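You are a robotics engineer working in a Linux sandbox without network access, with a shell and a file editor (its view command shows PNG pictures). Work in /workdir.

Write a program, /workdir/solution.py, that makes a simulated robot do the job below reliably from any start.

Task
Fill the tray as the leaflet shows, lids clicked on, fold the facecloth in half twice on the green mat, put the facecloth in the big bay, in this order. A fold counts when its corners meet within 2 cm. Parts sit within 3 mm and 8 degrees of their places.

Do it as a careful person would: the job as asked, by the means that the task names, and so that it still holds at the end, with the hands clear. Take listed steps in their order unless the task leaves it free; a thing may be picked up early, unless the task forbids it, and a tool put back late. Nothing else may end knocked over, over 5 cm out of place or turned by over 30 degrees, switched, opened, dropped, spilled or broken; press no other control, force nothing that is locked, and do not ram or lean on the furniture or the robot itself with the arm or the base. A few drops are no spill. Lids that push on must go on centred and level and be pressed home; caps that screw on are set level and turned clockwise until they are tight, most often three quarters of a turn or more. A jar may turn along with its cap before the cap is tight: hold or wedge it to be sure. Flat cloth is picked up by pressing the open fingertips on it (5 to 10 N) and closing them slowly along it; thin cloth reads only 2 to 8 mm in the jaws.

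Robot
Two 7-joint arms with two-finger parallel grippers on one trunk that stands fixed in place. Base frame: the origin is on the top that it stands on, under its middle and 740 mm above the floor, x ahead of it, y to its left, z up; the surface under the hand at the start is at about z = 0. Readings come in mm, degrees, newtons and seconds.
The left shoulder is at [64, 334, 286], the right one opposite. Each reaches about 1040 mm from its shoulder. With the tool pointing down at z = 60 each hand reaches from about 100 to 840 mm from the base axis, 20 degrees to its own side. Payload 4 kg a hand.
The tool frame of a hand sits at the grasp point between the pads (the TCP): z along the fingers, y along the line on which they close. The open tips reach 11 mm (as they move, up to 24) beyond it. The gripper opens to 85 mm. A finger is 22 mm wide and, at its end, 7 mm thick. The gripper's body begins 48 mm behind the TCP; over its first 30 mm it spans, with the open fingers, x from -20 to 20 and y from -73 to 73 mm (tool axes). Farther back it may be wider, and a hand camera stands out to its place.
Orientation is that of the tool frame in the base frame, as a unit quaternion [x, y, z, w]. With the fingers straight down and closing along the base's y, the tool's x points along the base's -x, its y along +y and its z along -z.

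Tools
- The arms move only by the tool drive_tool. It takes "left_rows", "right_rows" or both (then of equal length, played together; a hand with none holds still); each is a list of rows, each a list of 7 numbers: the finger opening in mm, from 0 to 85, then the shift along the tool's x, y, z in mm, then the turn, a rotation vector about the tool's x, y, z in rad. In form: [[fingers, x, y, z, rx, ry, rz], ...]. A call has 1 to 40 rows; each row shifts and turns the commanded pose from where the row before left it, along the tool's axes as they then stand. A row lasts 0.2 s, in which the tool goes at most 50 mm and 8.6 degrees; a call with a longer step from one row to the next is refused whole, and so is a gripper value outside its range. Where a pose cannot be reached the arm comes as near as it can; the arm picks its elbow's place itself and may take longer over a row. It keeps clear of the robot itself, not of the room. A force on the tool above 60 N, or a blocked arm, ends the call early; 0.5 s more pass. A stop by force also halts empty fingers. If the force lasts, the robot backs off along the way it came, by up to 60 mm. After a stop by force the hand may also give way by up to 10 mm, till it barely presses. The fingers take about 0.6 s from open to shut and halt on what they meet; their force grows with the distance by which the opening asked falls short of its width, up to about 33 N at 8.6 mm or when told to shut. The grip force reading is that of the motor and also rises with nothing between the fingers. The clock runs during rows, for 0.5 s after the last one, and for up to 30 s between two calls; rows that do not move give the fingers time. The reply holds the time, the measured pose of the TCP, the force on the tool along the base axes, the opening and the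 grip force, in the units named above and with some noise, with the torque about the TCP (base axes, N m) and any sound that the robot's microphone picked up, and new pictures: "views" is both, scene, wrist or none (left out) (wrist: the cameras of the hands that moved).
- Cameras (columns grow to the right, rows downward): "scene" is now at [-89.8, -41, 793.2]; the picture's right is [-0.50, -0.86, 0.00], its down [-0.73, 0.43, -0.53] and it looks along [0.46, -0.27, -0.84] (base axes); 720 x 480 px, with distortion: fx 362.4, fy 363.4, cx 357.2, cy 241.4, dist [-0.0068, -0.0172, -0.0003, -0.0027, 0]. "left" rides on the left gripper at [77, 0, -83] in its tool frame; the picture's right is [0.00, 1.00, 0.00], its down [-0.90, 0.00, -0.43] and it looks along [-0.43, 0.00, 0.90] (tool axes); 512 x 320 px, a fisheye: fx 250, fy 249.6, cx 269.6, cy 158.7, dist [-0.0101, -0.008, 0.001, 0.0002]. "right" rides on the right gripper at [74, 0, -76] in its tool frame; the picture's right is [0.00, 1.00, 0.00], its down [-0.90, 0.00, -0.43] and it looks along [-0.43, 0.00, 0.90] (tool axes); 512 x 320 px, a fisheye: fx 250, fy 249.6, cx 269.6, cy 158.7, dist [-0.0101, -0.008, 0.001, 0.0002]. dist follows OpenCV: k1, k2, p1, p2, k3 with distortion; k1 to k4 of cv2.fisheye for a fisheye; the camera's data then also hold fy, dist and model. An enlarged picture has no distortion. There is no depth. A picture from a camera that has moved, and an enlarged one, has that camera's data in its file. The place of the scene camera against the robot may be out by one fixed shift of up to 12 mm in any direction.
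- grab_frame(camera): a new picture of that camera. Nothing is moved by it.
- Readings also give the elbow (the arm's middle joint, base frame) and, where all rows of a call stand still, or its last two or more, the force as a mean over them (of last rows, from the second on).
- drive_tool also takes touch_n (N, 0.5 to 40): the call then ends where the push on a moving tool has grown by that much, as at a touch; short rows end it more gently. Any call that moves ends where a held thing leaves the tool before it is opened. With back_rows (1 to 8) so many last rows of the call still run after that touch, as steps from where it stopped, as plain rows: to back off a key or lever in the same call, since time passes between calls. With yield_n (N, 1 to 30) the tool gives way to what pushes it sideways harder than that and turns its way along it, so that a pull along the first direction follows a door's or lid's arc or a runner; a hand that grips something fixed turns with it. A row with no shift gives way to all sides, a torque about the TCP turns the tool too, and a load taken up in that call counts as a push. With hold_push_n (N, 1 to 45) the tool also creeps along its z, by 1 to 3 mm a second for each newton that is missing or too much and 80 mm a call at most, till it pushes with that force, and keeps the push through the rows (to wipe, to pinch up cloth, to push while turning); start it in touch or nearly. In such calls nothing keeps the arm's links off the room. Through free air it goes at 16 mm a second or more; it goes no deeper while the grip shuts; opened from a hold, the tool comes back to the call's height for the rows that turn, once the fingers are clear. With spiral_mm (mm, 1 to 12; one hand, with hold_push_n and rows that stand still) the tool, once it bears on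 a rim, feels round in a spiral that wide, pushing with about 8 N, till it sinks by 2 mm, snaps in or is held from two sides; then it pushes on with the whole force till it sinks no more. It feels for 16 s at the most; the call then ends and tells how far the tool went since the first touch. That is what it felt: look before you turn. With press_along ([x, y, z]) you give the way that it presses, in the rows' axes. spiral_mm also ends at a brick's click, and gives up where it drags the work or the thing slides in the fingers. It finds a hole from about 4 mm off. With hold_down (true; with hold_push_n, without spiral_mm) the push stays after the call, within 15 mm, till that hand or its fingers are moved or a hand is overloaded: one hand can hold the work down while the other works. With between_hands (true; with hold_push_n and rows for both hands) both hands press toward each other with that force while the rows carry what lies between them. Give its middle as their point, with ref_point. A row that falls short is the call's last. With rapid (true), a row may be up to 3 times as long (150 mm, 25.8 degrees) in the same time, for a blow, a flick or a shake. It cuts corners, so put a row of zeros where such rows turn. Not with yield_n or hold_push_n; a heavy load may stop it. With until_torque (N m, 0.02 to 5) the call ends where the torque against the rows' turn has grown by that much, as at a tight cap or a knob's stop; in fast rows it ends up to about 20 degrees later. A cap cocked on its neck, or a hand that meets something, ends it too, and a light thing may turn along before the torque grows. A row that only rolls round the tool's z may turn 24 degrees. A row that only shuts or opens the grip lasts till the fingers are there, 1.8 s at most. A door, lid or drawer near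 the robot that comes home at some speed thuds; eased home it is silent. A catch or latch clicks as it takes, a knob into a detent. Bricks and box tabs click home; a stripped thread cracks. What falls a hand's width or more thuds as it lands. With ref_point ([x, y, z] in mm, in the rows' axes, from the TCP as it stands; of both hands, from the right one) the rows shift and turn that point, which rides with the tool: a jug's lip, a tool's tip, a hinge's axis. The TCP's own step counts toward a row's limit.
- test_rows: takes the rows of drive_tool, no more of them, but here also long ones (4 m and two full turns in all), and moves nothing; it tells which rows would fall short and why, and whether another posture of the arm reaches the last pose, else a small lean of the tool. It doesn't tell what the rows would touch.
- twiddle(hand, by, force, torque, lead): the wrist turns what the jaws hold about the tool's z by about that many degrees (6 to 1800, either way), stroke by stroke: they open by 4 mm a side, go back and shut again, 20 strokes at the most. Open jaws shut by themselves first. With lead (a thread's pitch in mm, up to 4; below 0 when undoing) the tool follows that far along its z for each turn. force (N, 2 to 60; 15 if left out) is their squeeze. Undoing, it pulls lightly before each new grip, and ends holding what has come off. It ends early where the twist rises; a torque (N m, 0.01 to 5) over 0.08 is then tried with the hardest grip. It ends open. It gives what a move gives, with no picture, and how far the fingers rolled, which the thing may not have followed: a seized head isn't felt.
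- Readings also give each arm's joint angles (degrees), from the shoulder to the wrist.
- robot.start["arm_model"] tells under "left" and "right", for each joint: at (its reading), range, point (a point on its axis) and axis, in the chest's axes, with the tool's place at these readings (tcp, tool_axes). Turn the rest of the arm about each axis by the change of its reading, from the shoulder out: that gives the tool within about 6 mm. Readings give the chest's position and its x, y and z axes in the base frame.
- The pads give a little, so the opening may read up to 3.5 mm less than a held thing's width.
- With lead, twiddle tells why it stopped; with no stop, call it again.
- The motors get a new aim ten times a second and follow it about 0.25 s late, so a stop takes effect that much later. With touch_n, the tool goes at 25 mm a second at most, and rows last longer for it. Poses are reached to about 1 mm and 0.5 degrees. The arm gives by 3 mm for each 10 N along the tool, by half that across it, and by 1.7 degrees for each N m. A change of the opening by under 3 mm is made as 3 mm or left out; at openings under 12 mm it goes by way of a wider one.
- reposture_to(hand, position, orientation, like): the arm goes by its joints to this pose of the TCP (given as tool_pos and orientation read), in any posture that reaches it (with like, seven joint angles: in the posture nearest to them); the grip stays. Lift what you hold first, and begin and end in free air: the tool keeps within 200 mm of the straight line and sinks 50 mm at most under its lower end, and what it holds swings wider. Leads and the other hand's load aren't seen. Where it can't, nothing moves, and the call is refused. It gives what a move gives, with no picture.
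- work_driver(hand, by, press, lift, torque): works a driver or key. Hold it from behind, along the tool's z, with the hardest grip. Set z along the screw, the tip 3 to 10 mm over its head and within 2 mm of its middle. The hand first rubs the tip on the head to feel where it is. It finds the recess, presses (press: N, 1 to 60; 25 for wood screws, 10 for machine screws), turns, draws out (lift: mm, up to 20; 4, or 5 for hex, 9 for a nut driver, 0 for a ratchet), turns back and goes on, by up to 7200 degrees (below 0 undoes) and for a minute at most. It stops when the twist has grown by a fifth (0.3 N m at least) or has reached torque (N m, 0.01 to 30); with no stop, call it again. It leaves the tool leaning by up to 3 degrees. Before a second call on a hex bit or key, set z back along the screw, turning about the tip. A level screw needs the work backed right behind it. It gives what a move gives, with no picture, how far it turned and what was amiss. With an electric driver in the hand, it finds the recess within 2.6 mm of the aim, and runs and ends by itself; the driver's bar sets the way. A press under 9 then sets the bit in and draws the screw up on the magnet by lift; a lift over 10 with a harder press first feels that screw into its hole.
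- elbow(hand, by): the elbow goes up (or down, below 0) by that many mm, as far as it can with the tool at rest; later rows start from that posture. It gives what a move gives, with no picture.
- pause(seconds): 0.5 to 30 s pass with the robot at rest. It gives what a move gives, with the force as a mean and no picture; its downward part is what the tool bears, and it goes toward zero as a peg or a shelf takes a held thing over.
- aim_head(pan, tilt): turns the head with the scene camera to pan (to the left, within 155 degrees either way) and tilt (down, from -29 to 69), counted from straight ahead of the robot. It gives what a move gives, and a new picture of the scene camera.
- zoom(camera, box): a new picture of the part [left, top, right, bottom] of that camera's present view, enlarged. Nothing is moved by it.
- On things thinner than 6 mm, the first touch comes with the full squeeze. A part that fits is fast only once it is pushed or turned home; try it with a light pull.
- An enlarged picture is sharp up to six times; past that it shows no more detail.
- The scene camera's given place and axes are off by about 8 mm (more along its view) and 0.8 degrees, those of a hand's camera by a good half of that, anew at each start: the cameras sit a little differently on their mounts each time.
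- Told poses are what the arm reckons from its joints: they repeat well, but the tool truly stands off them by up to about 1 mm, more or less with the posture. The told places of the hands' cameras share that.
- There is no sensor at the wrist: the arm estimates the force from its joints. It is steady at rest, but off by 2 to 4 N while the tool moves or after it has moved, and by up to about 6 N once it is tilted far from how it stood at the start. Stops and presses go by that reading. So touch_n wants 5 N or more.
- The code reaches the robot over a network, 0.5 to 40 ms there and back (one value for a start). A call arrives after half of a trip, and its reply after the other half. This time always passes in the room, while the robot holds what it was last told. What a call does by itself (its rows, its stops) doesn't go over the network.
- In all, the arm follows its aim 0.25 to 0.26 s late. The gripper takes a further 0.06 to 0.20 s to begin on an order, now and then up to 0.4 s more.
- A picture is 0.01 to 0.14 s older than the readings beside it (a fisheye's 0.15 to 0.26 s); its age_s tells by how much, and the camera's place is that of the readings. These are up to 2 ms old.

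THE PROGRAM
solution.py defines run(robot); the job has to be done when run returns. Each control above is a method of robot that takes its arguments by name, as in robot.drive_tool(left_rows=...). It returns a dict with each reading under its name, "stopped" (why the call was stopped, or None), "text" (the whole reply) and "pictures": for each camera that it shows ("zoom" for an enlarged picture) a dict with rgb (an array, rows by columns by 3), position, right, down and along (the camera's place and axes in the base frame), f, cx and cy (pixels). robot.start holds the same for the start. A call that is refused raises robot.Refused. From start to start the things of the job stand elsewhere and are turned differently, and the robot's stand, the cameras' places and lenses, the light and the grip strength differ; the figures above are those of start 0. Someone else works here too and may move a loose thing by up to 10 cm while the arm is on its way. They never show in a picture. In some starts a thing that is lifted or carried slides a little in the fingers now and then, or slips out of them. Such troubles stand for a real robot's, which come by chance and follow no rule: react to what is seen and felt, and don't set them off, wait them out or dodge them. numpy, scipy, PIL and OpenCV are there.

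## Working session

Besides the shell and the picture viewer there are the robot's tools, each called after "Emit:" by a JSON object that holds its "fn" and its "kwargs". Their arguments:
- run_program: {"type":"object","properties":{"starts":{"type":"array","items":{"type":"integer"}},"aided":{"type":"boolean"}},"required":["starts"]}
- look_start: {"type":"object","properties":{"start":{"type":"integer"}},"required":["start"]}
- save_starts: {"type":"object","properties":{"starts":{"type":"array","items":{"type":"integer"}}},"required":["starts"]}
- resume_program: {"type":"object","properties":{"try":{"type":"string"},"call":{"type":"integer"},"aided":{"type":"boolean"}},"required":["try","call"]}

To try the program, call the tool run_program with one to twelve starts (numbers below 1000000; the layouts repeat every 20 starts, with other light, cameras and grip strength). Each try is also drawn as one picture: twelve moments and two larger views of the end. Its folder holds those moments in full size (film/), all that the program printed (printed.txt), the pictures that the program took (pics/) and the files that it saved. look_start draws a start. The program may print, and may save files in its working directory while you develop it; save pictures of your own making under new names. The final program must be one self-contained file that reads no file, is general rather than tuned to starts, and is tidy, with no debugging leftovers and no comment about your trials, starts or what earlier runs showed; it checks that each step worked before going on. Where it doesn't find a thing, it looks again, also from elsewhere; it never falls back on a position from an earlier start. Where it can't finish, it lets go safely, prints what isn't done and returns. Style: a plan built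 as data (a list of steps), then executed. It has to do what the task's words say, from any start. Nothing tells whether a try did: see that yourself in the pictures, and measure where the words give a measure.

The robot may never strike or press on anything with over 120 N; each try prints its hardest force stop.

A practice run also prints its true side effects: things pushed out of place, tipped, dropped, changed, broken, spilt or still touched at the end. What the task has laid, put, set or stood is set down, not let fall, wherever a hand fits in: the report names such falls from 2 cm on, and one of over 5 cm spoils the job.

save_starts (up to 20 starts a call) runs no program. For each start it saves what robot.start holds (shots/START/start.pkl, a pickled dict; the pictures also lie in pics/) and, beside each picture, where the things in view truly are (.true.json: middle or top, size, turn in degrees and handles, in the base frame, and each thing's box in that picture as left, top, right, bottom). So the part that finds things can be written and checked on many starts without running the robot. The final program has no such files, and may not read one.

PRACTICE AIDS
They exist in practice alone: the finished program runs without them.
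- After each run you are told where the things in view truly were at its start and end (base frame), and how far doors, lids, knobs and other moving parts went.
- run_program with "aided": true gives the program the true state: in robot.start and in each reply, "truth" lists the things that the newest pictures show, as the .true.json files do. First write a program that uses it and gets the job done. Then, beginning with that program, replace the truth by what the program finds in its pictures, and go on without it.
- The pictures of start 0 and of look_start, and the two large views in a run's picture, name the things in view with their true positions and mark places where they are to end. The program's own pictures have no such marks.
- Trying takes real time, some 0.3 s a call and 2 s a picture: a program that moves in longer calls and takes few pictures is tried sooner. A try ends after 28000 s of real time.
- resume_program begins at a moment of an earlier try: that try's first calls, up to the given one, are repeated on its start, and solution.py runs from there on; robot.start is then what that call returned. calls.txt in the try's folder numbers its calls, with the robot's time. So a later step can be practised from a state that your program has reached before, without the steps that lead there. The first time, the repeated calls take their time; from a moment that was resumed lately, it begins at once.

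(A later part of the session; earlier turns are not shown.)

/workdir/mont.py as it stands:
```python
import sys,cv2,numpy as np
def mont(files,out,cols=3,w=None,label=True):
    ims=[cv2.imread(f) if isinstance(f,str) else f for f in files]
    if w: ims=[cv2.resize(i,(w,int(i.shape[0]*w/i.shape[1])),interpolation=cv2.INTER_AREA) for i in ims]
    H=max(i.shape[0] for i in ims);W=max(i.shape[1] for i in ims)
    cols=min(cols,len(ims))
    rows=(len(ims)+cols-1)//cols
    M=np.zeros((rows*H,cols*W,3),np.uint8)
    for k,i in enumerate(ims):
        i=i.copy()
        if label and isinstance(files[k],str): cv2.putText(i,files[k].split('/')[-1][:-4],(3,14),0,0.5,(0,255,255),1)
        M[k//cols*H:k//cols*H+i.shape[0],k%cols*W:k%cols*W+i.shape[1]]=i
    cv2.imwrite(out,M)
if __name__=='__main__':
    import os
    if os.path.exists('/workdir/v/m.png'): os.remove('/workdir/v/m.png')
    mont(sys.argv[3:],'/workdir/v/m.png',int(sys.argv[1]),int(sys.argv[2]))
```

Emit:
{"fn": "run_program", "kwargs": {"starts": [1,2,5,8,9,14], "aided": true}}

```text
start 1: the program ran to its end; ended at 148 s after 66 calls; force stops 0; side effects: none; picture: runs/006_start1/film.png
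truly, at the start (base frame, mm): soap case middle [489.0, -744.0, 10.0], turned -19.0 degrees; soap bar middle [476.0, -626.0, 12.0], turned 48.0 degrees; pocket comb middle [714.0, -501.0, 25.0], turned 42.0 degrees; toothbrush middle [648.0, -560.0, 68.0], turned -48.0 degrees; toothpaste tube middle [535.0, -660.0, 45.0], turned 161.0 degrees; balm stick middle [566.0, -812.0, 26.0], turned -52.0 degrees; soap case lid middle [798.0, -573.0, 11.0], turned 29.0 degrees; toothbrush cap middle [395.0, -692.0, 32.0], turned 159.0 degrees; balm cap middle [631.0, -651.0, 11.0], turned 28.0 degrees; facecloth middle [143.0, -178.0, 21.0], its own corners [[129.0, -112.0, 22.0], [180.0, -174.0, 2.0], [165.0, -120.0, 3.0], [18.0, -249.0, 6.0]], 24% lying open; green mat top [173.0, -251.0, 0.0], turned -45.0 degrees; big bay top [444.0, -440.0, 8.0], turned -45.0 degrees; wash set leaflet middle [630.0, -140.0, 133.0], turned -40.0 degrees; tray middle [400.0, -484.0, 17.0], turned -45.0 degrees; brush holder middle [694.0, -519.0, 15.0], turned -48.0 degrees
truly, at the end (base frame, mm): soap case middle [489.0, -744.0, 10.0], turned -19.0 degrees; soap bar middle [476.0, -626.0, 12.0], turned 48.0 degrees; pocket comb middle [714.0, -501.0, 25.0], turned 42.0 degrees; toothbrush middle [648.0, -560.0, 68.0], turned -48.0 degrees; toothpaste tube middle [535.0, -660.0, 45.0], turned 161.0 degrees; balm stick middle [566.0, -812.0, 26.0], turned -52.0 degrees; soap case lid middle [798.0, -573.0, 11.0], turned 29.0 degrees; toothbrush cap middle [395.0, -692.0, 32.0], turned 159.0 degrees; balm cap middle [631.0, -651.0, 11.0], turned 28.0 degrees; facecloth middle [143.0, -178.0, 21.0], its own corners [[129.0, -112.0, 22.0], [180.0, -174.0, 2.0], [165.0, -120.0,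 3.0], [18.0, -249.0, 6.0]], 24% lying open; green mat top [173.0, -251.0, 0.0], turned -45.0 degrees; big bay top [444.0, -440.0, 8.0], turned -45.0 degrees; tray middle [400.0, -484.0, 17.0], turned -45.0 degrees; brush holder middle [694.0, -519.0, 15.0], turned -48.0 degrees

start 2: the program ran to its end; ended at 149 s after 66 calls; force stops 0; side effects: none; picture: runs/006_start2/film.png
truly, at the start (base frame, mm): soap case middle [435.0, -702.0, 10.0], turned -146.0 degrees; soap bar middle [595.0, -874.0, 12.0], turned -51.0 degrees; pocket comb middle [631.0, -599.0, 25.0], turned 48.0 degrees; toothbrush middle [572.0, -666.0, 68.0], turned -42.0 degrees; toothpaste tube middle [609.0, -502.0, 45.0], turned -21.0 degrees; balm stick middle [707.0, -724.0, 26.0], turned 53.0 degrees; soap case lid middle [552.0, -564.0, 11.0], turned -145.0 degrees; toothbrush cap middle [698.0, -651.0, 32.0], turned 70.0 degrees; balm cap middle [490.0, -610.0, 11.0], turned 170.0 degrees; facecloth middle [112.0, -214.0, 21.0], its own corners [[109.0, -142.0, 18.0], [152.0, -211.0, 2.0], [170.0, -147.0, 3.0], [-18.0, -282.0, 5.0]], 24% lying open; green mat top [173.0, -251.0, 0.0], turned -45.0 degrees; big bay top [444.0, -440.0, 8.0], turned -45.0 degrees; tray middle [400.0, -484.0, 17.0], turned -45.0 degrees; wash set leaflet middle [668.0, -296.0, 133.0], turned -46.0 degrees; brush holder middle [613.0, -619.0, 15.0], turned -42.0 degrees
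truly, at the end (base frame, mm): soap case middle [435.0, -702.0, 10.0], turned -146.0 degrees; soap bar middle [595.0, -874.0, 12.0], turned -51.0 degrees; pocket comb middle [631.0, -599.0, 25.0], turned 48.0 degrees; toothbrush middle [572.0, -666.0, 68.0], turned -42.0 degrees; toothpaste tube middle [609.0, -502.0, 45.0], turned -21.0 degrees; balm stick middle [707.0, -724.0, 26.0], turned 53.0 degrees; soap case lid middle [552.0, -564.0, 11.0], turned -145.0 degrees; toothbrush cap middle [698.0, -651.0, 32.0], turned 70.0 degrees; balm cap middle [490.0, -610.0, 11.0], turned 170.0 degrees; facecloth middle [112.0, -214.0, 21.0], its own corners [[109.0, -142.0, 18.0], [152.0, -211.0, 2.0], [170.0, -147.0, 3.0], [-18.0, -282.0, 5.0]], 24% lying open; green mat top [173.0, -251.0, 0.0], turned -45.0 degrees; big bay top [444.0, -440.0, 8.0], turned -45.0 degrees; brush holder middle [613.0, -619.0, 15.0], turned -42.0 degrees; tray middle [400.0, -484.0, 17.0], turned -45.0 degrees

start 5: the program ran to its end; ended at 148 s after 66 calls; force stops 0; side effects: none; picture: runs/006_start5/film.png
truly, at the start (base frame, mm): soap case middle [457.0, -745.0, 10.0], turned 107.0 degrees; soap bar middle [794.0, -536.0, 12.0], turned 44.0 degrees; pocket comb middle [652.0, -585.0, 25.0], turned 45.0 degrees; toothbrush middle [589.0, -648.0, 68.0], turned -45.0 degrees; toothpaste tube middle [717.0, -668.0, 45.0], turned 119.0 degrees; balm stick middle [497.0, -842.0, 26.0], turned -81.0 degrees; soap case lid middle [571.0, -538.0, 11.0], turned 32.0 degrees; toothbrush cap middle [556.0, -789.0, 32.0], turned -141.0 degrees; balm cap middle [488.0, -675.0, 11.0], turned -118.0 degrees; facecloth middle [156.0, -165.0, 21.0], its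 own corners [[152.0, -96.0, 18.0], [195.0, -163.0, 2.0], [220.0, -100.0, 3.0], [25.0, -233.0, 4.0]], 24% lying open; green mat top [173.0, -251.0, 0.0], turned -45.0 degrees; big bay top [444.0, -440.0, 8.0], turned -45.0 degrees; wash set leaflet middle [592.0, -166.0, 133.0], turned -61.0 degrees; tray middle [400.0, -484.0, 17.0], turned -45.0 degrees; brush holder middle [633.0, -605.0, 15.0], turned -45.0 degrees
truly, at the end (base frame, mm): soap case middle [457.0, -745.0, 10.0], turned 107.0 degrees; soap bar middle [794.0, -536.0, 12.0], turned 44.0 degrees; pocket comb middle [652.0, -585.0, 25.0], turned 45.0 degrees; toothbrush middle [589.0, -648.0, 68.0], turned -45.0 degrees; toothpaste tube middle [717.0, -668.0, 45.0], turned 119.0 degrees; balm stick middle [497.0, -842.0, 26.0], turned -81.0 degrees; soap case lid middle [571.0, -538.0, 11.0], turned 32.0 degrees; toothbrush cap middle [556.0, -789.0, 32.0], turned -141.0 degrees; balm cap middle [488.0, -675.0, 11.0], turned -118.0 degrees; facecloth middle [156.0, -165.0, 21.0], its own corners [[152.0, -96.0, 18.0], [195.0, -163.0, 2.0], [220.0, -100.0, 3.0], [25.0, -233.0, 4.0]], 24% lying open; green mat top [173.0, -251.0, 0.0], turned -45.0 degrees; big bay top [444.0, -440.0, 8.0], turned -45.0 degrees; tray middle [400.0, -484.0, 17.0], turned -45.0 degrees; brush holder middle [633.0, -605.0, 15.0], turned -45.0 degrees; wash set leaflet middle [592.0, -166.0, 133.0], turned -61.0 degrees

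start 8: the program ran to its end; ended at 149 s after 66 calls; force stops 0; side effects: none; picture: runs/006_start8/film.png
truly, at the start (base frame, mm): soap case middle [448.0, -706.0, 10.0], turned 75.0 degrees; soap bar middle [770.0, -653.0, 12.0], turned -124.0 degrees; pocket comb middle [628.0, -621.0, 25.0], turned 48.0 degrees; toothbrush middle [568.0, -687.0, 68.0], turned -42.0 degrees; toothpaste tube middle [617.0, -539.0, 45.0], turned 39.0 degrees; balm stick middle [586.0, -488.0, 26.0], turned -46.0 degrees; soap case lid middle [522.0, -589.0, 11.0], turned 42.0 degrees; toothbrush cap middle [484.0, -800.0, 32.0], turned 72.0 degrees; balm cap middle [634.0, -763.0, 11.0], turned -47.0 degrees; facecloth middle [120.0, -155.0, 22.0], its own corners [[130.0, -78.0, 17.0], [157.0, -161.0, 2.0], [191.0, -126.0, 20.0], [-16.0, -191.0, 5.0]], 22% lying open; green mat top [173.0, -251.0, 0.0], turned -45.0 degrees; big bay top [444.0, -440.0, 8.0], turned -45.0 degrees; wash set leaflet middle [672.0, -297.0, 133.0], turned -50.0 degrees; tray middle [400.0, -484.0, 17.0], turned -45.0 degrees
truly, at the end (base frame, mm): soap case middle [448.0, -706.0, 10.0], turned 75.0 degrees; soap bar middle [770.0, -653.0, 12.0], turned -124.0 degrees; pocket comb middle [628.0, -621.0, 25.0], turned 48.0 degrees; toothbrush middle [568.0, -687.0, 68.0], turned -42.0 degrees; toothpaste tube middle [617.0, -539.0, 45.0], turned 39.0 degrees; balm stick middle [586.0, -488.0, 26.0], turned -46.0 degrees; soap case lid middle [522.0, -589.0, 11.0], turned 42.0 degrees; toothbrush cap middle [484.0, -800.0, 32.0], turned 72.0 degrees; balm cap middle [634.0, -763.0, 11.0], turned -47.0 degrees; facecloth middle [120.0, -155.0, 22.0], its own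 corners [[130.0, -78.0, 17.0], [157.0, -161.0, 2.0], [191.0, -126.0, 20.0], [-16.0, -191.0, 5.0]], 22% lying open; green mat top [173.0, -251.0, 0.0], turned -45.0 degrees; big bay top [444.0, -440.0, 8.0], turned -45.0 degrees; brush holder middle [610.0, -641.0, 15.0], turned -42.0 degrees; tray middle [400.0, -484.0, 17.0], turned -45.0 degrees

start 9: the program ran to its end; ended at 149 s after 66 calls; force stops 0; side effects: none; picture: runs/006_start9/film.png
truly, at the start (base frame, mm): soap case middle [441.0, -678.0, 10.0], turned 62.0 degrees; soap bar middle [690.0, -456.0, 12.0], turned -48.0 degrees; pocket comb middle [652.0, -585.0, 25.0], turned 45.0 degrees; toothbrush middle [589.0, -648.0, 68.0], turned -45.0 degrees; toothpaste tube middle [540.0, -842.0, 45.0], turned 11.0 degrees; balm stick middle [297.0, -676.0, 26.0], turned -77.0 degrees; soap case lid middle [728.0, -666.0, 11.0], turned 73.0 degrees; toothbrush cap middle [556.0, -549.0, 32.0], turned -74.0 degrees; balm cap middle [528.0, -581.0, 11.0], turned 147.0 degrees; facecloth middle [137.0, -183.0, 23.0], its own corners [[159.0, -119.0, 21.0], [173.0, -197.0, 3.0], [193.0, -131.0, 3.0], [11.0, -203.0, 4.0]], 22% lying open; green mat top [173.0, -251.0, 0.0], turned -45.0 degrees; big bay top [444.0, -440.0, 8.0], turned -45.0 degrees; wash set leaflet middle [521.0, -166.0, 133.0], turned -53.0 degrees; tray middle [400.0, -484.0, 17.0], turned -45.0 degrees
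truly, at the end (base frame, mm): soap case middle [441.0, -678.0, 10.0], turned 62.0 degrees; soap bar middle [690.0, -456.0, 12.0], turned -48.0 degrees; pocket comb middle [652.0, -585.0, 25.0], turned 45.0 degrees; toothbrush middle [589.0, -648.0, 68.0], turned -45.0 degrees; toothpaste tube middle [540.0, -842.0, 45.0], turned 11.0 degrees; balm stick middle [297.0, -676.0, 26.0], turned -77.0 degrees; soap case lid middle [728.0, -666.0, 11.0], turned 73.0 degrees; toothbrush cap middle [556.0, -549.0, 32.0], turned -74.0 degrees; balm cap middle [528.0, -581.0, 11.0], turned 147.0 degrees; facecloth middle [137.0, -183.0, 23.0], its own corners [[159.0, -119.0, 21.0], [173.0, -197.0, 3.0], [193.0, -131.0, 3.0], [11.0, -203.0, 4.0]], 22% lying open; green mat top [173.0, -251.0, 0.0], turned -45.0 degrees; big bay top [444.0, -440.0, 8.0], turned -45.0 degrees; tray middle [400.0, -484.0, 17.0], turned -45.0 degrees; brush holder middle [633.0, -605.0, 15.0], turned -45.0 degrees; wash set leaflet middle [521.0, -166.0, 133.0], turned -53.0 degrees

start 14: the program ran to its end; ended at 149 s after 66 calls; force stops 0; side effects: none; picture: runs/006_start14/film.png
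truly, at the start (base frame, mm): soap case middle [697.0, -695.0, 10.0], turned -177.0 degrees; soap bar middle [435.0, -701.0, 12.0], turned -16.0 degrees; pocket comb middle [712.0, -540.0, 25.0], turned 42.0 degrees; toothbrush middle [647.0, -600.0, 68.0], turned -48.0 degrees; toothpaste tube middle [620.0, -800.0, 45.0], turned -151.0 degrees; balm stick middle [540.0, -769.0, 26.0], turned 32.0 degrees; soap case lid middle [617.0, -509.0, 11.0], turned 24.0 degrees; toothbrush cap middle [348.0, -729.0, 32.0], turned 111.0 degrees; balm cap middle [468.0, -632.0, 11.0], turned 138.0 degrees; facecloth middle [131.0, -173.0, 23.0], its own corners [[149.0, -75.0, 3.0], [163.0, -192.0, 2.0], [192.0, -128.0, 3.0], [-3.0, -191.0, 3.0]], 24% lying open; green mat top [173.0, -251.0, 0.0], turned -45.0 degrees; big bay top [444.0, -440.0, 8.0], turned -45.0 degrees; tray middle [400.0, -484.0, 17.0], turned -45.0 degrees; wash set leaflet middle [586.0, -222.0, 133.0], turned -42.0 degrees; brush holder middle [692.0, -558.0, 15.0], turned -48.0 degrees
truly, at the end (base frame, mm): soap case middle [697.0, -695.0, 10.0], turned -177.0 degrees; soap bar middle [435.0, -701.0, 12.0], turned -16.0 degrees; pocket comb middle [712.0, -540.0, 25.0], turned 42.0 degrees; toothbrush middle [647.0, -600.0, 68.0], turned -48.0 degrees; toothpaste tube middle [620.0, -800.0, 45.0], turned -151.0 degrees; balm stick middle [540.0, -769.0, 26.0], turned 32.0 degrees; soap case lid middle [617.0, -509.0, 11.0], turned 24.0 degrees; toothbrush cap middle [348.0, -729.0, 32.0], turned 111.0 degrees; balm cap middle [468.0, -632.0, 11.0], turned 138.0 degrees; facecloth middle [131.0, -173.0, 23.0], its own corners [[149.0, -75.0, 3.0], [163.0, -192.0, 2.0], [192.0, -128.0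, 3.0], [-3.0, -191.0, 3.0]], 24% lying open; green mat top [173.0, -251.0, 0.0], turned -45.0 degrees; big bay top [444.0, -440.0, 8.0], turned -45.0 degrees; tray middle [400.0, -484.0, 17.0], turned -45.0 degrees; brush holder middle [692.0, -558.0, 15.0], turned -48.0 degrees; wash set leaflet middle [586.0, -222.0, 133.0], turned -42.0 degrees
```

```bash
cd /workdir; cat runs/006_start1/log.txt; tail -qn1 runs/006*/log.txt; grep -h -E "#|STOP" runs/006*/log.txt; python3 mont.py 6 330 $(ls runs/006_start9/pics/*zoom.png | tail -22)
```

```text
  # 2 1.34 times; it has an f, cx and cy of its own : 
  # 4 1.34 times; it has an f, cx and cy of its own : 
  # 6 1.34 times; it has an f, cx and cy of its own : 
  # 8 1.34 times; it has an f, cx and cy of its own : 
  # 10 2.08 times; it has an f, cx and cy of its own : 
-40 170 [-49.3  15.3 -11.9 114.1   4.3  50.9  -4.8]
  # 12 2.07 times; it has an f, cx and cy of its own : 
60 170 [-66.3  17.7 -33.  113.8  12.   51.5  87. ]
  # 14 1.60 times; it has an f, cx and cy of its own : 
60 110 [-61.9  24.4 -29.  118.7  17.9  41.3  81.1]
  # 16 1.54 times; it has an f, cx and cy of its own : 
-40 100 [-41.9  22.4  -2.6 120.    1.6  37.7  -1.4]
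  # 18 1.60 times; it has an f, cx and cy of its own : 
-130 110 [-23.9  21.6  20.9 120.3 -12.1  39.9 -77. ]
  # 20 2.07 times; it has an f, cx and cy of its own : 
-175 170 [ -11.2   16.    35.4  115.5  -11.4   51.7 -122.5]
  # 23 4.76 times; it has an f, cx and cy of its own : 
soap case 38.01 [ 0.7  0.7 -0.8] [-37.4  50.   28.8  56.1 -22.   78.8 -52.4]
  # 25 4.75 times; it has an f, cx and cy of its own : 
soap case 36.47 [-0.3  0.1 -0.6] [-39.2  49.5   0.2  53.3  -0.1  76.9  55.4]
  # 27 5.93 times; it has an f, cx and cy of its own : 
soap bar 49.39 [ 0.1 -0.7 -0.4] [-25.5  38.3  28.7  79.6 -19.1  66.9 -48.6]
  # 29 5.85 times; it has an f, cx and cy of its own : 
soap bar 48.38 [ 0.1  0.5 -1.1] [-32.3  38.   -4.1  76.5   2.8  65.8  52.4]
  # 31 4.47 times; it has an f, cx and cy of its own : 
soap case lid 16.43 [-0.4 -0.8  0.6] [-17.8  62.7  20.2  29.8 -19.8  68.  -60. ]
  # 33 4.40 times; it has an f, cx and cy of its own : 
soap case lid 23.63 [0.7 0.3 0.5] [-14.5  61.4   0.8  33.1  -1.   61.4  56.6]
  # 35 4.30 times; it has an f, cx and cy of its own : 
pocket comb 16.71 [-0.  -0.6  0.8] [-15.3  61.4  18.3  28.8 -16.1  88.2 -60.7]
  # 37 4.25 times; it has an f, cx and cy of its own : 
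pocket comb 23.83 [-0.4  0.6  0. ] [-11.   59.   -1.5  33.6   1.1  81.3  55.6]
  # 39 2.70 times; it has an f, cx and cy of its own : 
toothbrush 31.39 [ 0.1 -0.4  0.1] [-18.6  54.9  23.8  44.1 -19.6  83.5 -56.1]
  # 41 2.69 times; it has an f, cx and cy of its own : 
toothbrush 29.3 [ 0.5  0.1 -0.4] [-17.   56.7  -0.3  38.3   0.3  85.1  55. ]
  # 43 5.75 times; it has an f, cx and cy of its own : 
toothbrush cap 50.75 [-0.1 -0.5  0.8] [-31.7  37.6  37.6  83.7 -23.9  66.8 -44. ]
  # 45 5.75 times; it has an f, cx and cy of its own : 
toothbrush cap 50.3 [ 0.2 -0.4  0.8] [-39.5  35.5   3.8  80.5  -2.4  64.2  56.3]
  # 47 3.96 times; it has an f, cx and cy of its own : 
toothpaste tube 40.78 [0.7 0.3 0.6] [-25.7  47.8  32.6  61.9 -24.3  76.5 -49.7]
  # 49 3.99 times; it has an f, cx and cy of its own : 
toothpaste tube 39.4 [-0.3 -0.4  0.7] [-28.9  46.7   2.3  58.9  -1.5  74.2  56. ]
  # 51 6.85 times; it has an f, cx and cy of its own : 
balm stick 10.84 [ 1.1 -0.3 -0.6] [-43.   63.8  27.   24.7 -24.6  87.9 -59.3]
  # 53 6.80 times; it has an f, cx and cy of its own : 
balm stick 18.09 [0.3 0.4 0.7] [-37.   60.7  11.8  30.4 -11.1  80.3  59.1]
  # 55 6.96 times; it has an f, cx and cy of its own : 
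balm cap 21.13 [-0.6 -0.5  0.1] [-27.5  60.   27.1  33.2 -23.1  89.5 -57.1]
  # 57 6.96 times; it has an f, cx and cy of its own : 
balm cap 12.41 [ 0.1  0.1 -0.1] [-23.1  62.7  10.1  25.3  -9.   92.6  58.1]
  # 60 1.34 times; it has an f, cx and cy of its own : 
[ 77.6  32.6  16.1  58.4  -8.6  89.9 -18.6]
  # 62 1.34 times; it has an f, cx and cy of its own : 
[70.3 49.6 -1.3 40.4  1.1 90.2 58.4]
  # 64 1.34 times; it has an f, cx and cy of its own : 
[ 79.5  49.8  26.9  42.4 -20.4  90.8 -91.2]
  # 66 1.34 times; it has an f, cx and cy of its own : 
[ 86.3  23.9  31.5  74.4 -12.3  84.9 -85.9]
195.31 148.4
195.31 148.4
202.29 148.9
194.76 149.4
198.05 147.9
186.5 148.9
205.11 148.8
  # 2 1.34 times; it has an f, cx and cy of its own : 
  # 4 1.34 times; it has an f, cx and cy of its own : 
  # 6 1.34 times; it has an f, cx and cy of its own : 
  # 8 1.34 times; it has an f, cx and cy of its own : 
  # 10 2.08 times; it has an f, cx and cy of its own : 
  # 12 2.07 times; it has an f, cx and cy of its own : 
  # 14 1.60 times; it has an f, cx and cy of its own : 
  # 16 1.54 times; it has an f, cx and cy of its own : 
  # 18 1.60 times; it has an f, cx and cy of its own : 
  # 20 2.07 times; it has an f, cx and cy of its own : 
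  # 23 4.76 times; it has an f, cx and cy of its own : 
  # 25 4.75 times; it has an f, cx and cy of its own : 
  # 27 5.93 times; it has an f, cx and cy of its own : 
  # 29 5.85 times; it has an f, cx and cy of its own : 
  # 31 4.47 times; it has an f, cx and cy of its own : 
  # 33 4.40 times; it has an f, cx and cy of its own : 
  # 35 4.30 times; it has an f, cx and cy of its own : 
  # 37 4.25 times; it has an f, cx and cy of its own : 
  # 39 2.70 times; it has an f, cx and cy of its own : 
  # 41 2.69 times; it has an f, cx and cy of its own : 
  # 43 5.75 times; it has an f, cx and cy of its own : 
  # 45 5.75 times; it has an f, cx and cy of its own : 
  # 47 3.96 times; it has an f, cx and cy of its own : 
  # 49 3.99 times; it has an f, cx and cy of its own : 
  # 51 6.85 times; it has an f, cx and cy of its own : 
  # 53 6.80 times; it has an f, cx and cy of its own : 
  # 55 6.96 times; it has an f, cx and cy of its own : 
  # 57 6.96 times; it has an f, cx and cy of its own : 
  # 60 1.34 times; it has an f, cx and cy of its own : 
  # 62 1.34 times; it has an f, cx and cy of its own : 
  # 64 1.34 times; it has an f, cx and cy of its own : 
  # 66 1.34 times; it has an f, cx and cy of its own : 
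  # 2 1.34 times; it has an f, cx and cy of its own : 
  # 4 1.34 times; it has an f, cx and cy of its own : 
  # 6 1.34 times; it has an f, cx and cy of its own : 
  # 8 1.34 times; it has an f, cx and cy of its own : 
  # 10 2.07 times; it has an f, cx and cy of its own : 
  # 12 2.08 times; it has an f, cx and cy of its own : 
  # 14 1.60 times; it has an f, cx and cy of its own : 
  # 16 1.53 times; it has an f, cx and cy of its own : 
  # 18 1.61 times; it has an f, cx and cy of its own : 
  # 20 2.07 times; it has an f, cx and cy of its own : 
  # 23 4.66 times; it has an f, cx and cy of its own : 
  # 25 4.62 times; it has an f, cx and cy of its own : 
  # 27 6.00 times; it has an f, cx and cy of its own : 
  # 29 5.93 times; it has an f, cx and cy of its own : 
  # 31 4.73 times; it has an f, cx and cy of its own : 
  # 33 4.75 times; it has an f, cx and cy of its own : 
  # 35 4.25 times; it has an f, cx and cy of its own : 
  # 37 4.27 times; it has an f, cx and cy of its own : 
  # 39 2.69 times; it has an f, cx and cy of its own : 
  # 41 2.69 times; it has an f, cx and cy of its own : 
  # 43 5.76 times; it has an f, cx and cy of its own : 
  # 45 5.75 times; it has an f, cx and cy of its own : 
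  # 47 3.84 times; it has an f, cx and cy of its own : 
  # 49 3.79 times; it has an f, cx and cy of its own : 
  # 51 6.94 times; it has an f, cx and cy of its own : 
  # 53 6.93 times; it has an f, cx and cy of its own : 
  # 55 6.96 times; it has an f, cx and cy of its own : 
  # 57 6.98 times; it has an f, cx and cy of its own : 
  # 60 1.34 times; it has an f, cx and cy of its own : 
  # 62 1.34 times; it has an f, cx and cy of its own : 
  # 64 1.34 times; it has an f, cx and cy of its own : 
  # 66 1.34 times; it has an f, cx and cy of its own : 
  # 2 1.34 times; it has an f, cx and cy of its own : 
  # 4 1.34 times; it has an f, cx and cy of its own : 
  # 6 1.34 times; it has an f, cx and cy of its own : 
  # 8 1.34 times; it has an f, cx and cy of its own : 
  # 10 2.08 times; it has an f, cx and cy of its own : 
  # 12 2.08 times; it has an f, cx and cy of its own : 
  # 14 1.60 times; it has an f, cx and cy of its own : 
  # 16 1.53 times; it has an f, cx and cy of its own : 
  # 18 1.60 times; it has an f, cx and cy of its own : 
  # 20 2.08 times; it has an f, cx and cy of its own : 
  # 23 4.79 times; it has an f, cx and cy of its own : 
  # 25 4.79 times; it has an f, cx and cy of its own : 
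  # 27 5.74 times; it has an f, cx and cy of its own : 
  # 29 5.58 times; it has an f, cx and cy of its own : 
  # 31 4.79 times; it has an f, cx and cy of its own : 
  # 33 4.79 times; it has an f, cx and cy of its own : 
  # 35 4.26 times; it has an f, cx and cy of its own : 
  # 37 4.31 times; it has an f, cx and cy of its own : 
  # 39 2.68 times; it has an f, cx and cy of its own : 
  # 41 2.71 times; it has an f, cx and cy of its own : 
  # 43 5.66 times; it has an f, cx and cy of its own : 
  # 45 5.57 times; it has an f, cx and cy of its own : 
  # 47 3.95 times; it has an f, cx and cy of its own : 
  # 49 3.99 times; it has an f, cx and cy of its own : 
  # 51 6.62 times; it has an f, cx and cy of its own : 
  # 53 6.55 times; it has an f, cx and cy of its own : 
  # 55 6.96 times; it has an f, cx and cy of its own : 
  # 57 6.98 times; it has an f, cx and cy of its own : 
  # 60 1.34 times; it has an f, cx and cy of its own : 
  # 62 1.34 times; it has an f, cx and cy of its own : 
  # 64 1.34 times; it has an f, cx and cy of its own : 
  # 66 1.34 times; it has an f, cx and cy of its own : 
  # 2 1.34 times; it has an f, cx and cy of its own : 
  # 4 1.34 times; it has an f, cx and cy of its own : 
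  # 6 1.34 times; it has an f, cx and cy of its own : 
  # 8 1.34 times; it has an f, cx and cy of its own : 
  # 10 2.07 times; it has an f, cx and cy of its own : 
  # 12 2.08 times; it has an f, cx and cy of its own : 
  # 14 1.60 times; it has an f, cx and cy of its own : 
  # 16 1.52 times; it has an f, cx and cy of its own : 
  # 18 1.60 times; it has an f, cx and cy of its own : 
  # 20 2.07 times; it has an f, cx and cy of its own : 
  # 23 4.78 times; it has an f, cx and cy of its own : 
  # 25 4.78 times; it has an f, cx and cy of its own : 
  # 27 5.73 times; it has an f, cx and cy of its own : 
  # 29 5.60 times; it has an f, cx and cy of its own : 
  # 31 4.75 times; it has an f, cx and cy of its own : 
  # 33 4.78 times; it has an f, cx and cy of its own : 
  # 35 4.30 times; it has an f, cx and cy of its own : 
  # 37 4.30 times; it has an f, cx and cy of its own : 
  # 39 2.69 times; it has an f, cx and cy of its own : 
  # 41 2.69 times; it has an f, cx and cy of its own : 
  # 43 5.72 times; it has an f, cx and cy of its own : 
  # 45 5.72 times; it has an f, cx and cy of its own : 
  # 47 3.81 times; it has an f, cx and cy of its own : 
  # 49 3.80 times; it has an f, cx and cy of its own : 
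  # 51 6.90 times; it has an f, cx and cy of its own : 
  # 53 6.91 times; it has an f, cx and cy of its own : 
  # 55 6.96 times; it has an f, cx and cy of its own : 
  # 57 6.96 times; it has an f, cx and cy of its own : 
  # 60 1.34 times; it has an f, cx and cy of its own : 
  # 62 1.34 times; it has an f, cx and cy of its own : 
  # 64 1.34 times; it has an f, cx and cy of its own : 
  # 66 1.34 times; it has an f, cx and cy of its own : 
  # 2 1.34 times; it has an f, cx and cy of its own : 
  # 4 1.34 times; it has an f, cx and cy of its own : 
  # 6 1.34 times; it has an f, cx and cy of its own : 
  # 8 1.34 times; it has an f, cx and cy of its own : 
  # 10 2.07 times; it has an f, cx and cy of its own : 
  # 12 2.07 times; it has an f, cx and cy of its own : 
  # 14 1.60 times; it has an f, cx and cy of its own : 
  # 16 1.51 times; it has an f, cx and cy of its own : 
  # 18 1.60 times; it has an f, cx and cy of its own : 
  # 20 2.07 times; it has an f, cx and cy of its own : 
  # 23 4.74 times; it has an f, cx and cy of its own : 
  # 25 4.79 times; it has an f, cx and cy of its own : 
  # 27 5.56 times; it has an f, cx and cy of its own : 
  # 29 5.44 times; it has an f, cx and cy of its own : 
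  # 31 4.80 times; it has an f, cx and cy of its own : 
  # 33 4.75 times; it has an f, cx and cy of its own : 
  # 35 4.30 times; it has an f, cx and cy of its own : 
  # 37 4.31 times; it has an f, cx and cy of its own : 
  # 39 2.69 times; it has an f, cx and cy of its own : 
  # 41 2.70 times; it has an f, cx and cy of its own : 
  # 43 5.76 times; it has an f, cx and cy of its own : 
  # 45 5.76 times; it has an f, cx and cy of its own : 
  # 47 3.96 times; it has an f, cx and cy of its own : 
  # 49 3.96 times; it has an f, cx and cy of its own : 
  # 51 6.94 times; it has an f, cx and cy of its own : 
  # 53 6.94 times; it has an f, cx and cy of its own : 
  # 55 6.80 times; it has an f, cx and cy of its own : 
  # 57 6.79 times; it has an f, cx and cy of its own : 
  # 60 1.34 times; it has an f, cx and cy of its own : 
  # 62 1.34 times; it has an f, cx and cy of its own : 
  # 64 1.34 times; it has an f, cx and cy of its own : 
  # 66 1.34 times; it has an f, cx and cy of its own : 
  # 2 1.34 times; it has an f, cx and cy of its own : 
  # 4 1.34 times; it has an f, cx and cy of its own : 
  # 6 1.34 times; it has an f, cx and cy of its own : 
  # 8 1.34 times; it has an f, cx and cy of its own : 
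  # 10 2.06 times; it has an f, cx and cy of its own : 
  # 12 2.08 times; it has an f, cx and cy of its own : 
  # 14 1.59 times; it has an f, cx and cy of its own : 
  # 16 1.53 times; it has an f, cx and cy of its own : 
  # 18 1.60 times; it has an f, cx and cy of its own : 
  # 20 2.07 times; it has an f, cx and cy of its own : 
  # 23 4.79 times; it has an f, cx and cy of its own : 
  # 25 4.76 times; it has an f, cx and cy of its own : 
  # 27 5.94 times; it has an f, cx and cy of its own : 
  # 29 6.01 times; it has an f, cx and cy of its own : 
  # 31 4.60 times; it has an f, cx and cy of its own : 
  # 33 4.52 times; it has an f, cx and cy of its own : 
  # 35 4.27 times; it has an f, cx and cy of its own : 
  # 37 4.30 times; it has an f, cx and cy of its own : 
  # 39 2.69 times; it has an f, cx and cy of its own : 
  # 41 2.71 times; it has an f, cx and cy of its own : 
  # 43 5.75 times; it has an f, cx and cy of its own : 
  # 45 5.75 times; it has an f, cx and cy of its own : 
  # 47 3.89 times; it has an f, cx and cy of its own : 
  # 49 3.91 times; it has an f, cx and cy of its own : 
  # 51 6.94 times; it has an f, cx and cy of its own : 
  # 53 6.94 times; it has an f, cx and cy of its own : 
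  # 55 6.96 times; it has an f, cx and cy of its own : 
  # 57 6.96 times; it has an f, cx and cy of its own : 
  # 60 1.34 times; it has an f, cx and cy of its own : 
  # 62 1.34 times; it has an f, cx and cy of its own : 
  # 64 1.34 times; it has an f, cx and cy of its own : 
  # 66 1.34 times; it has an f, cx and cy of its own : 
```

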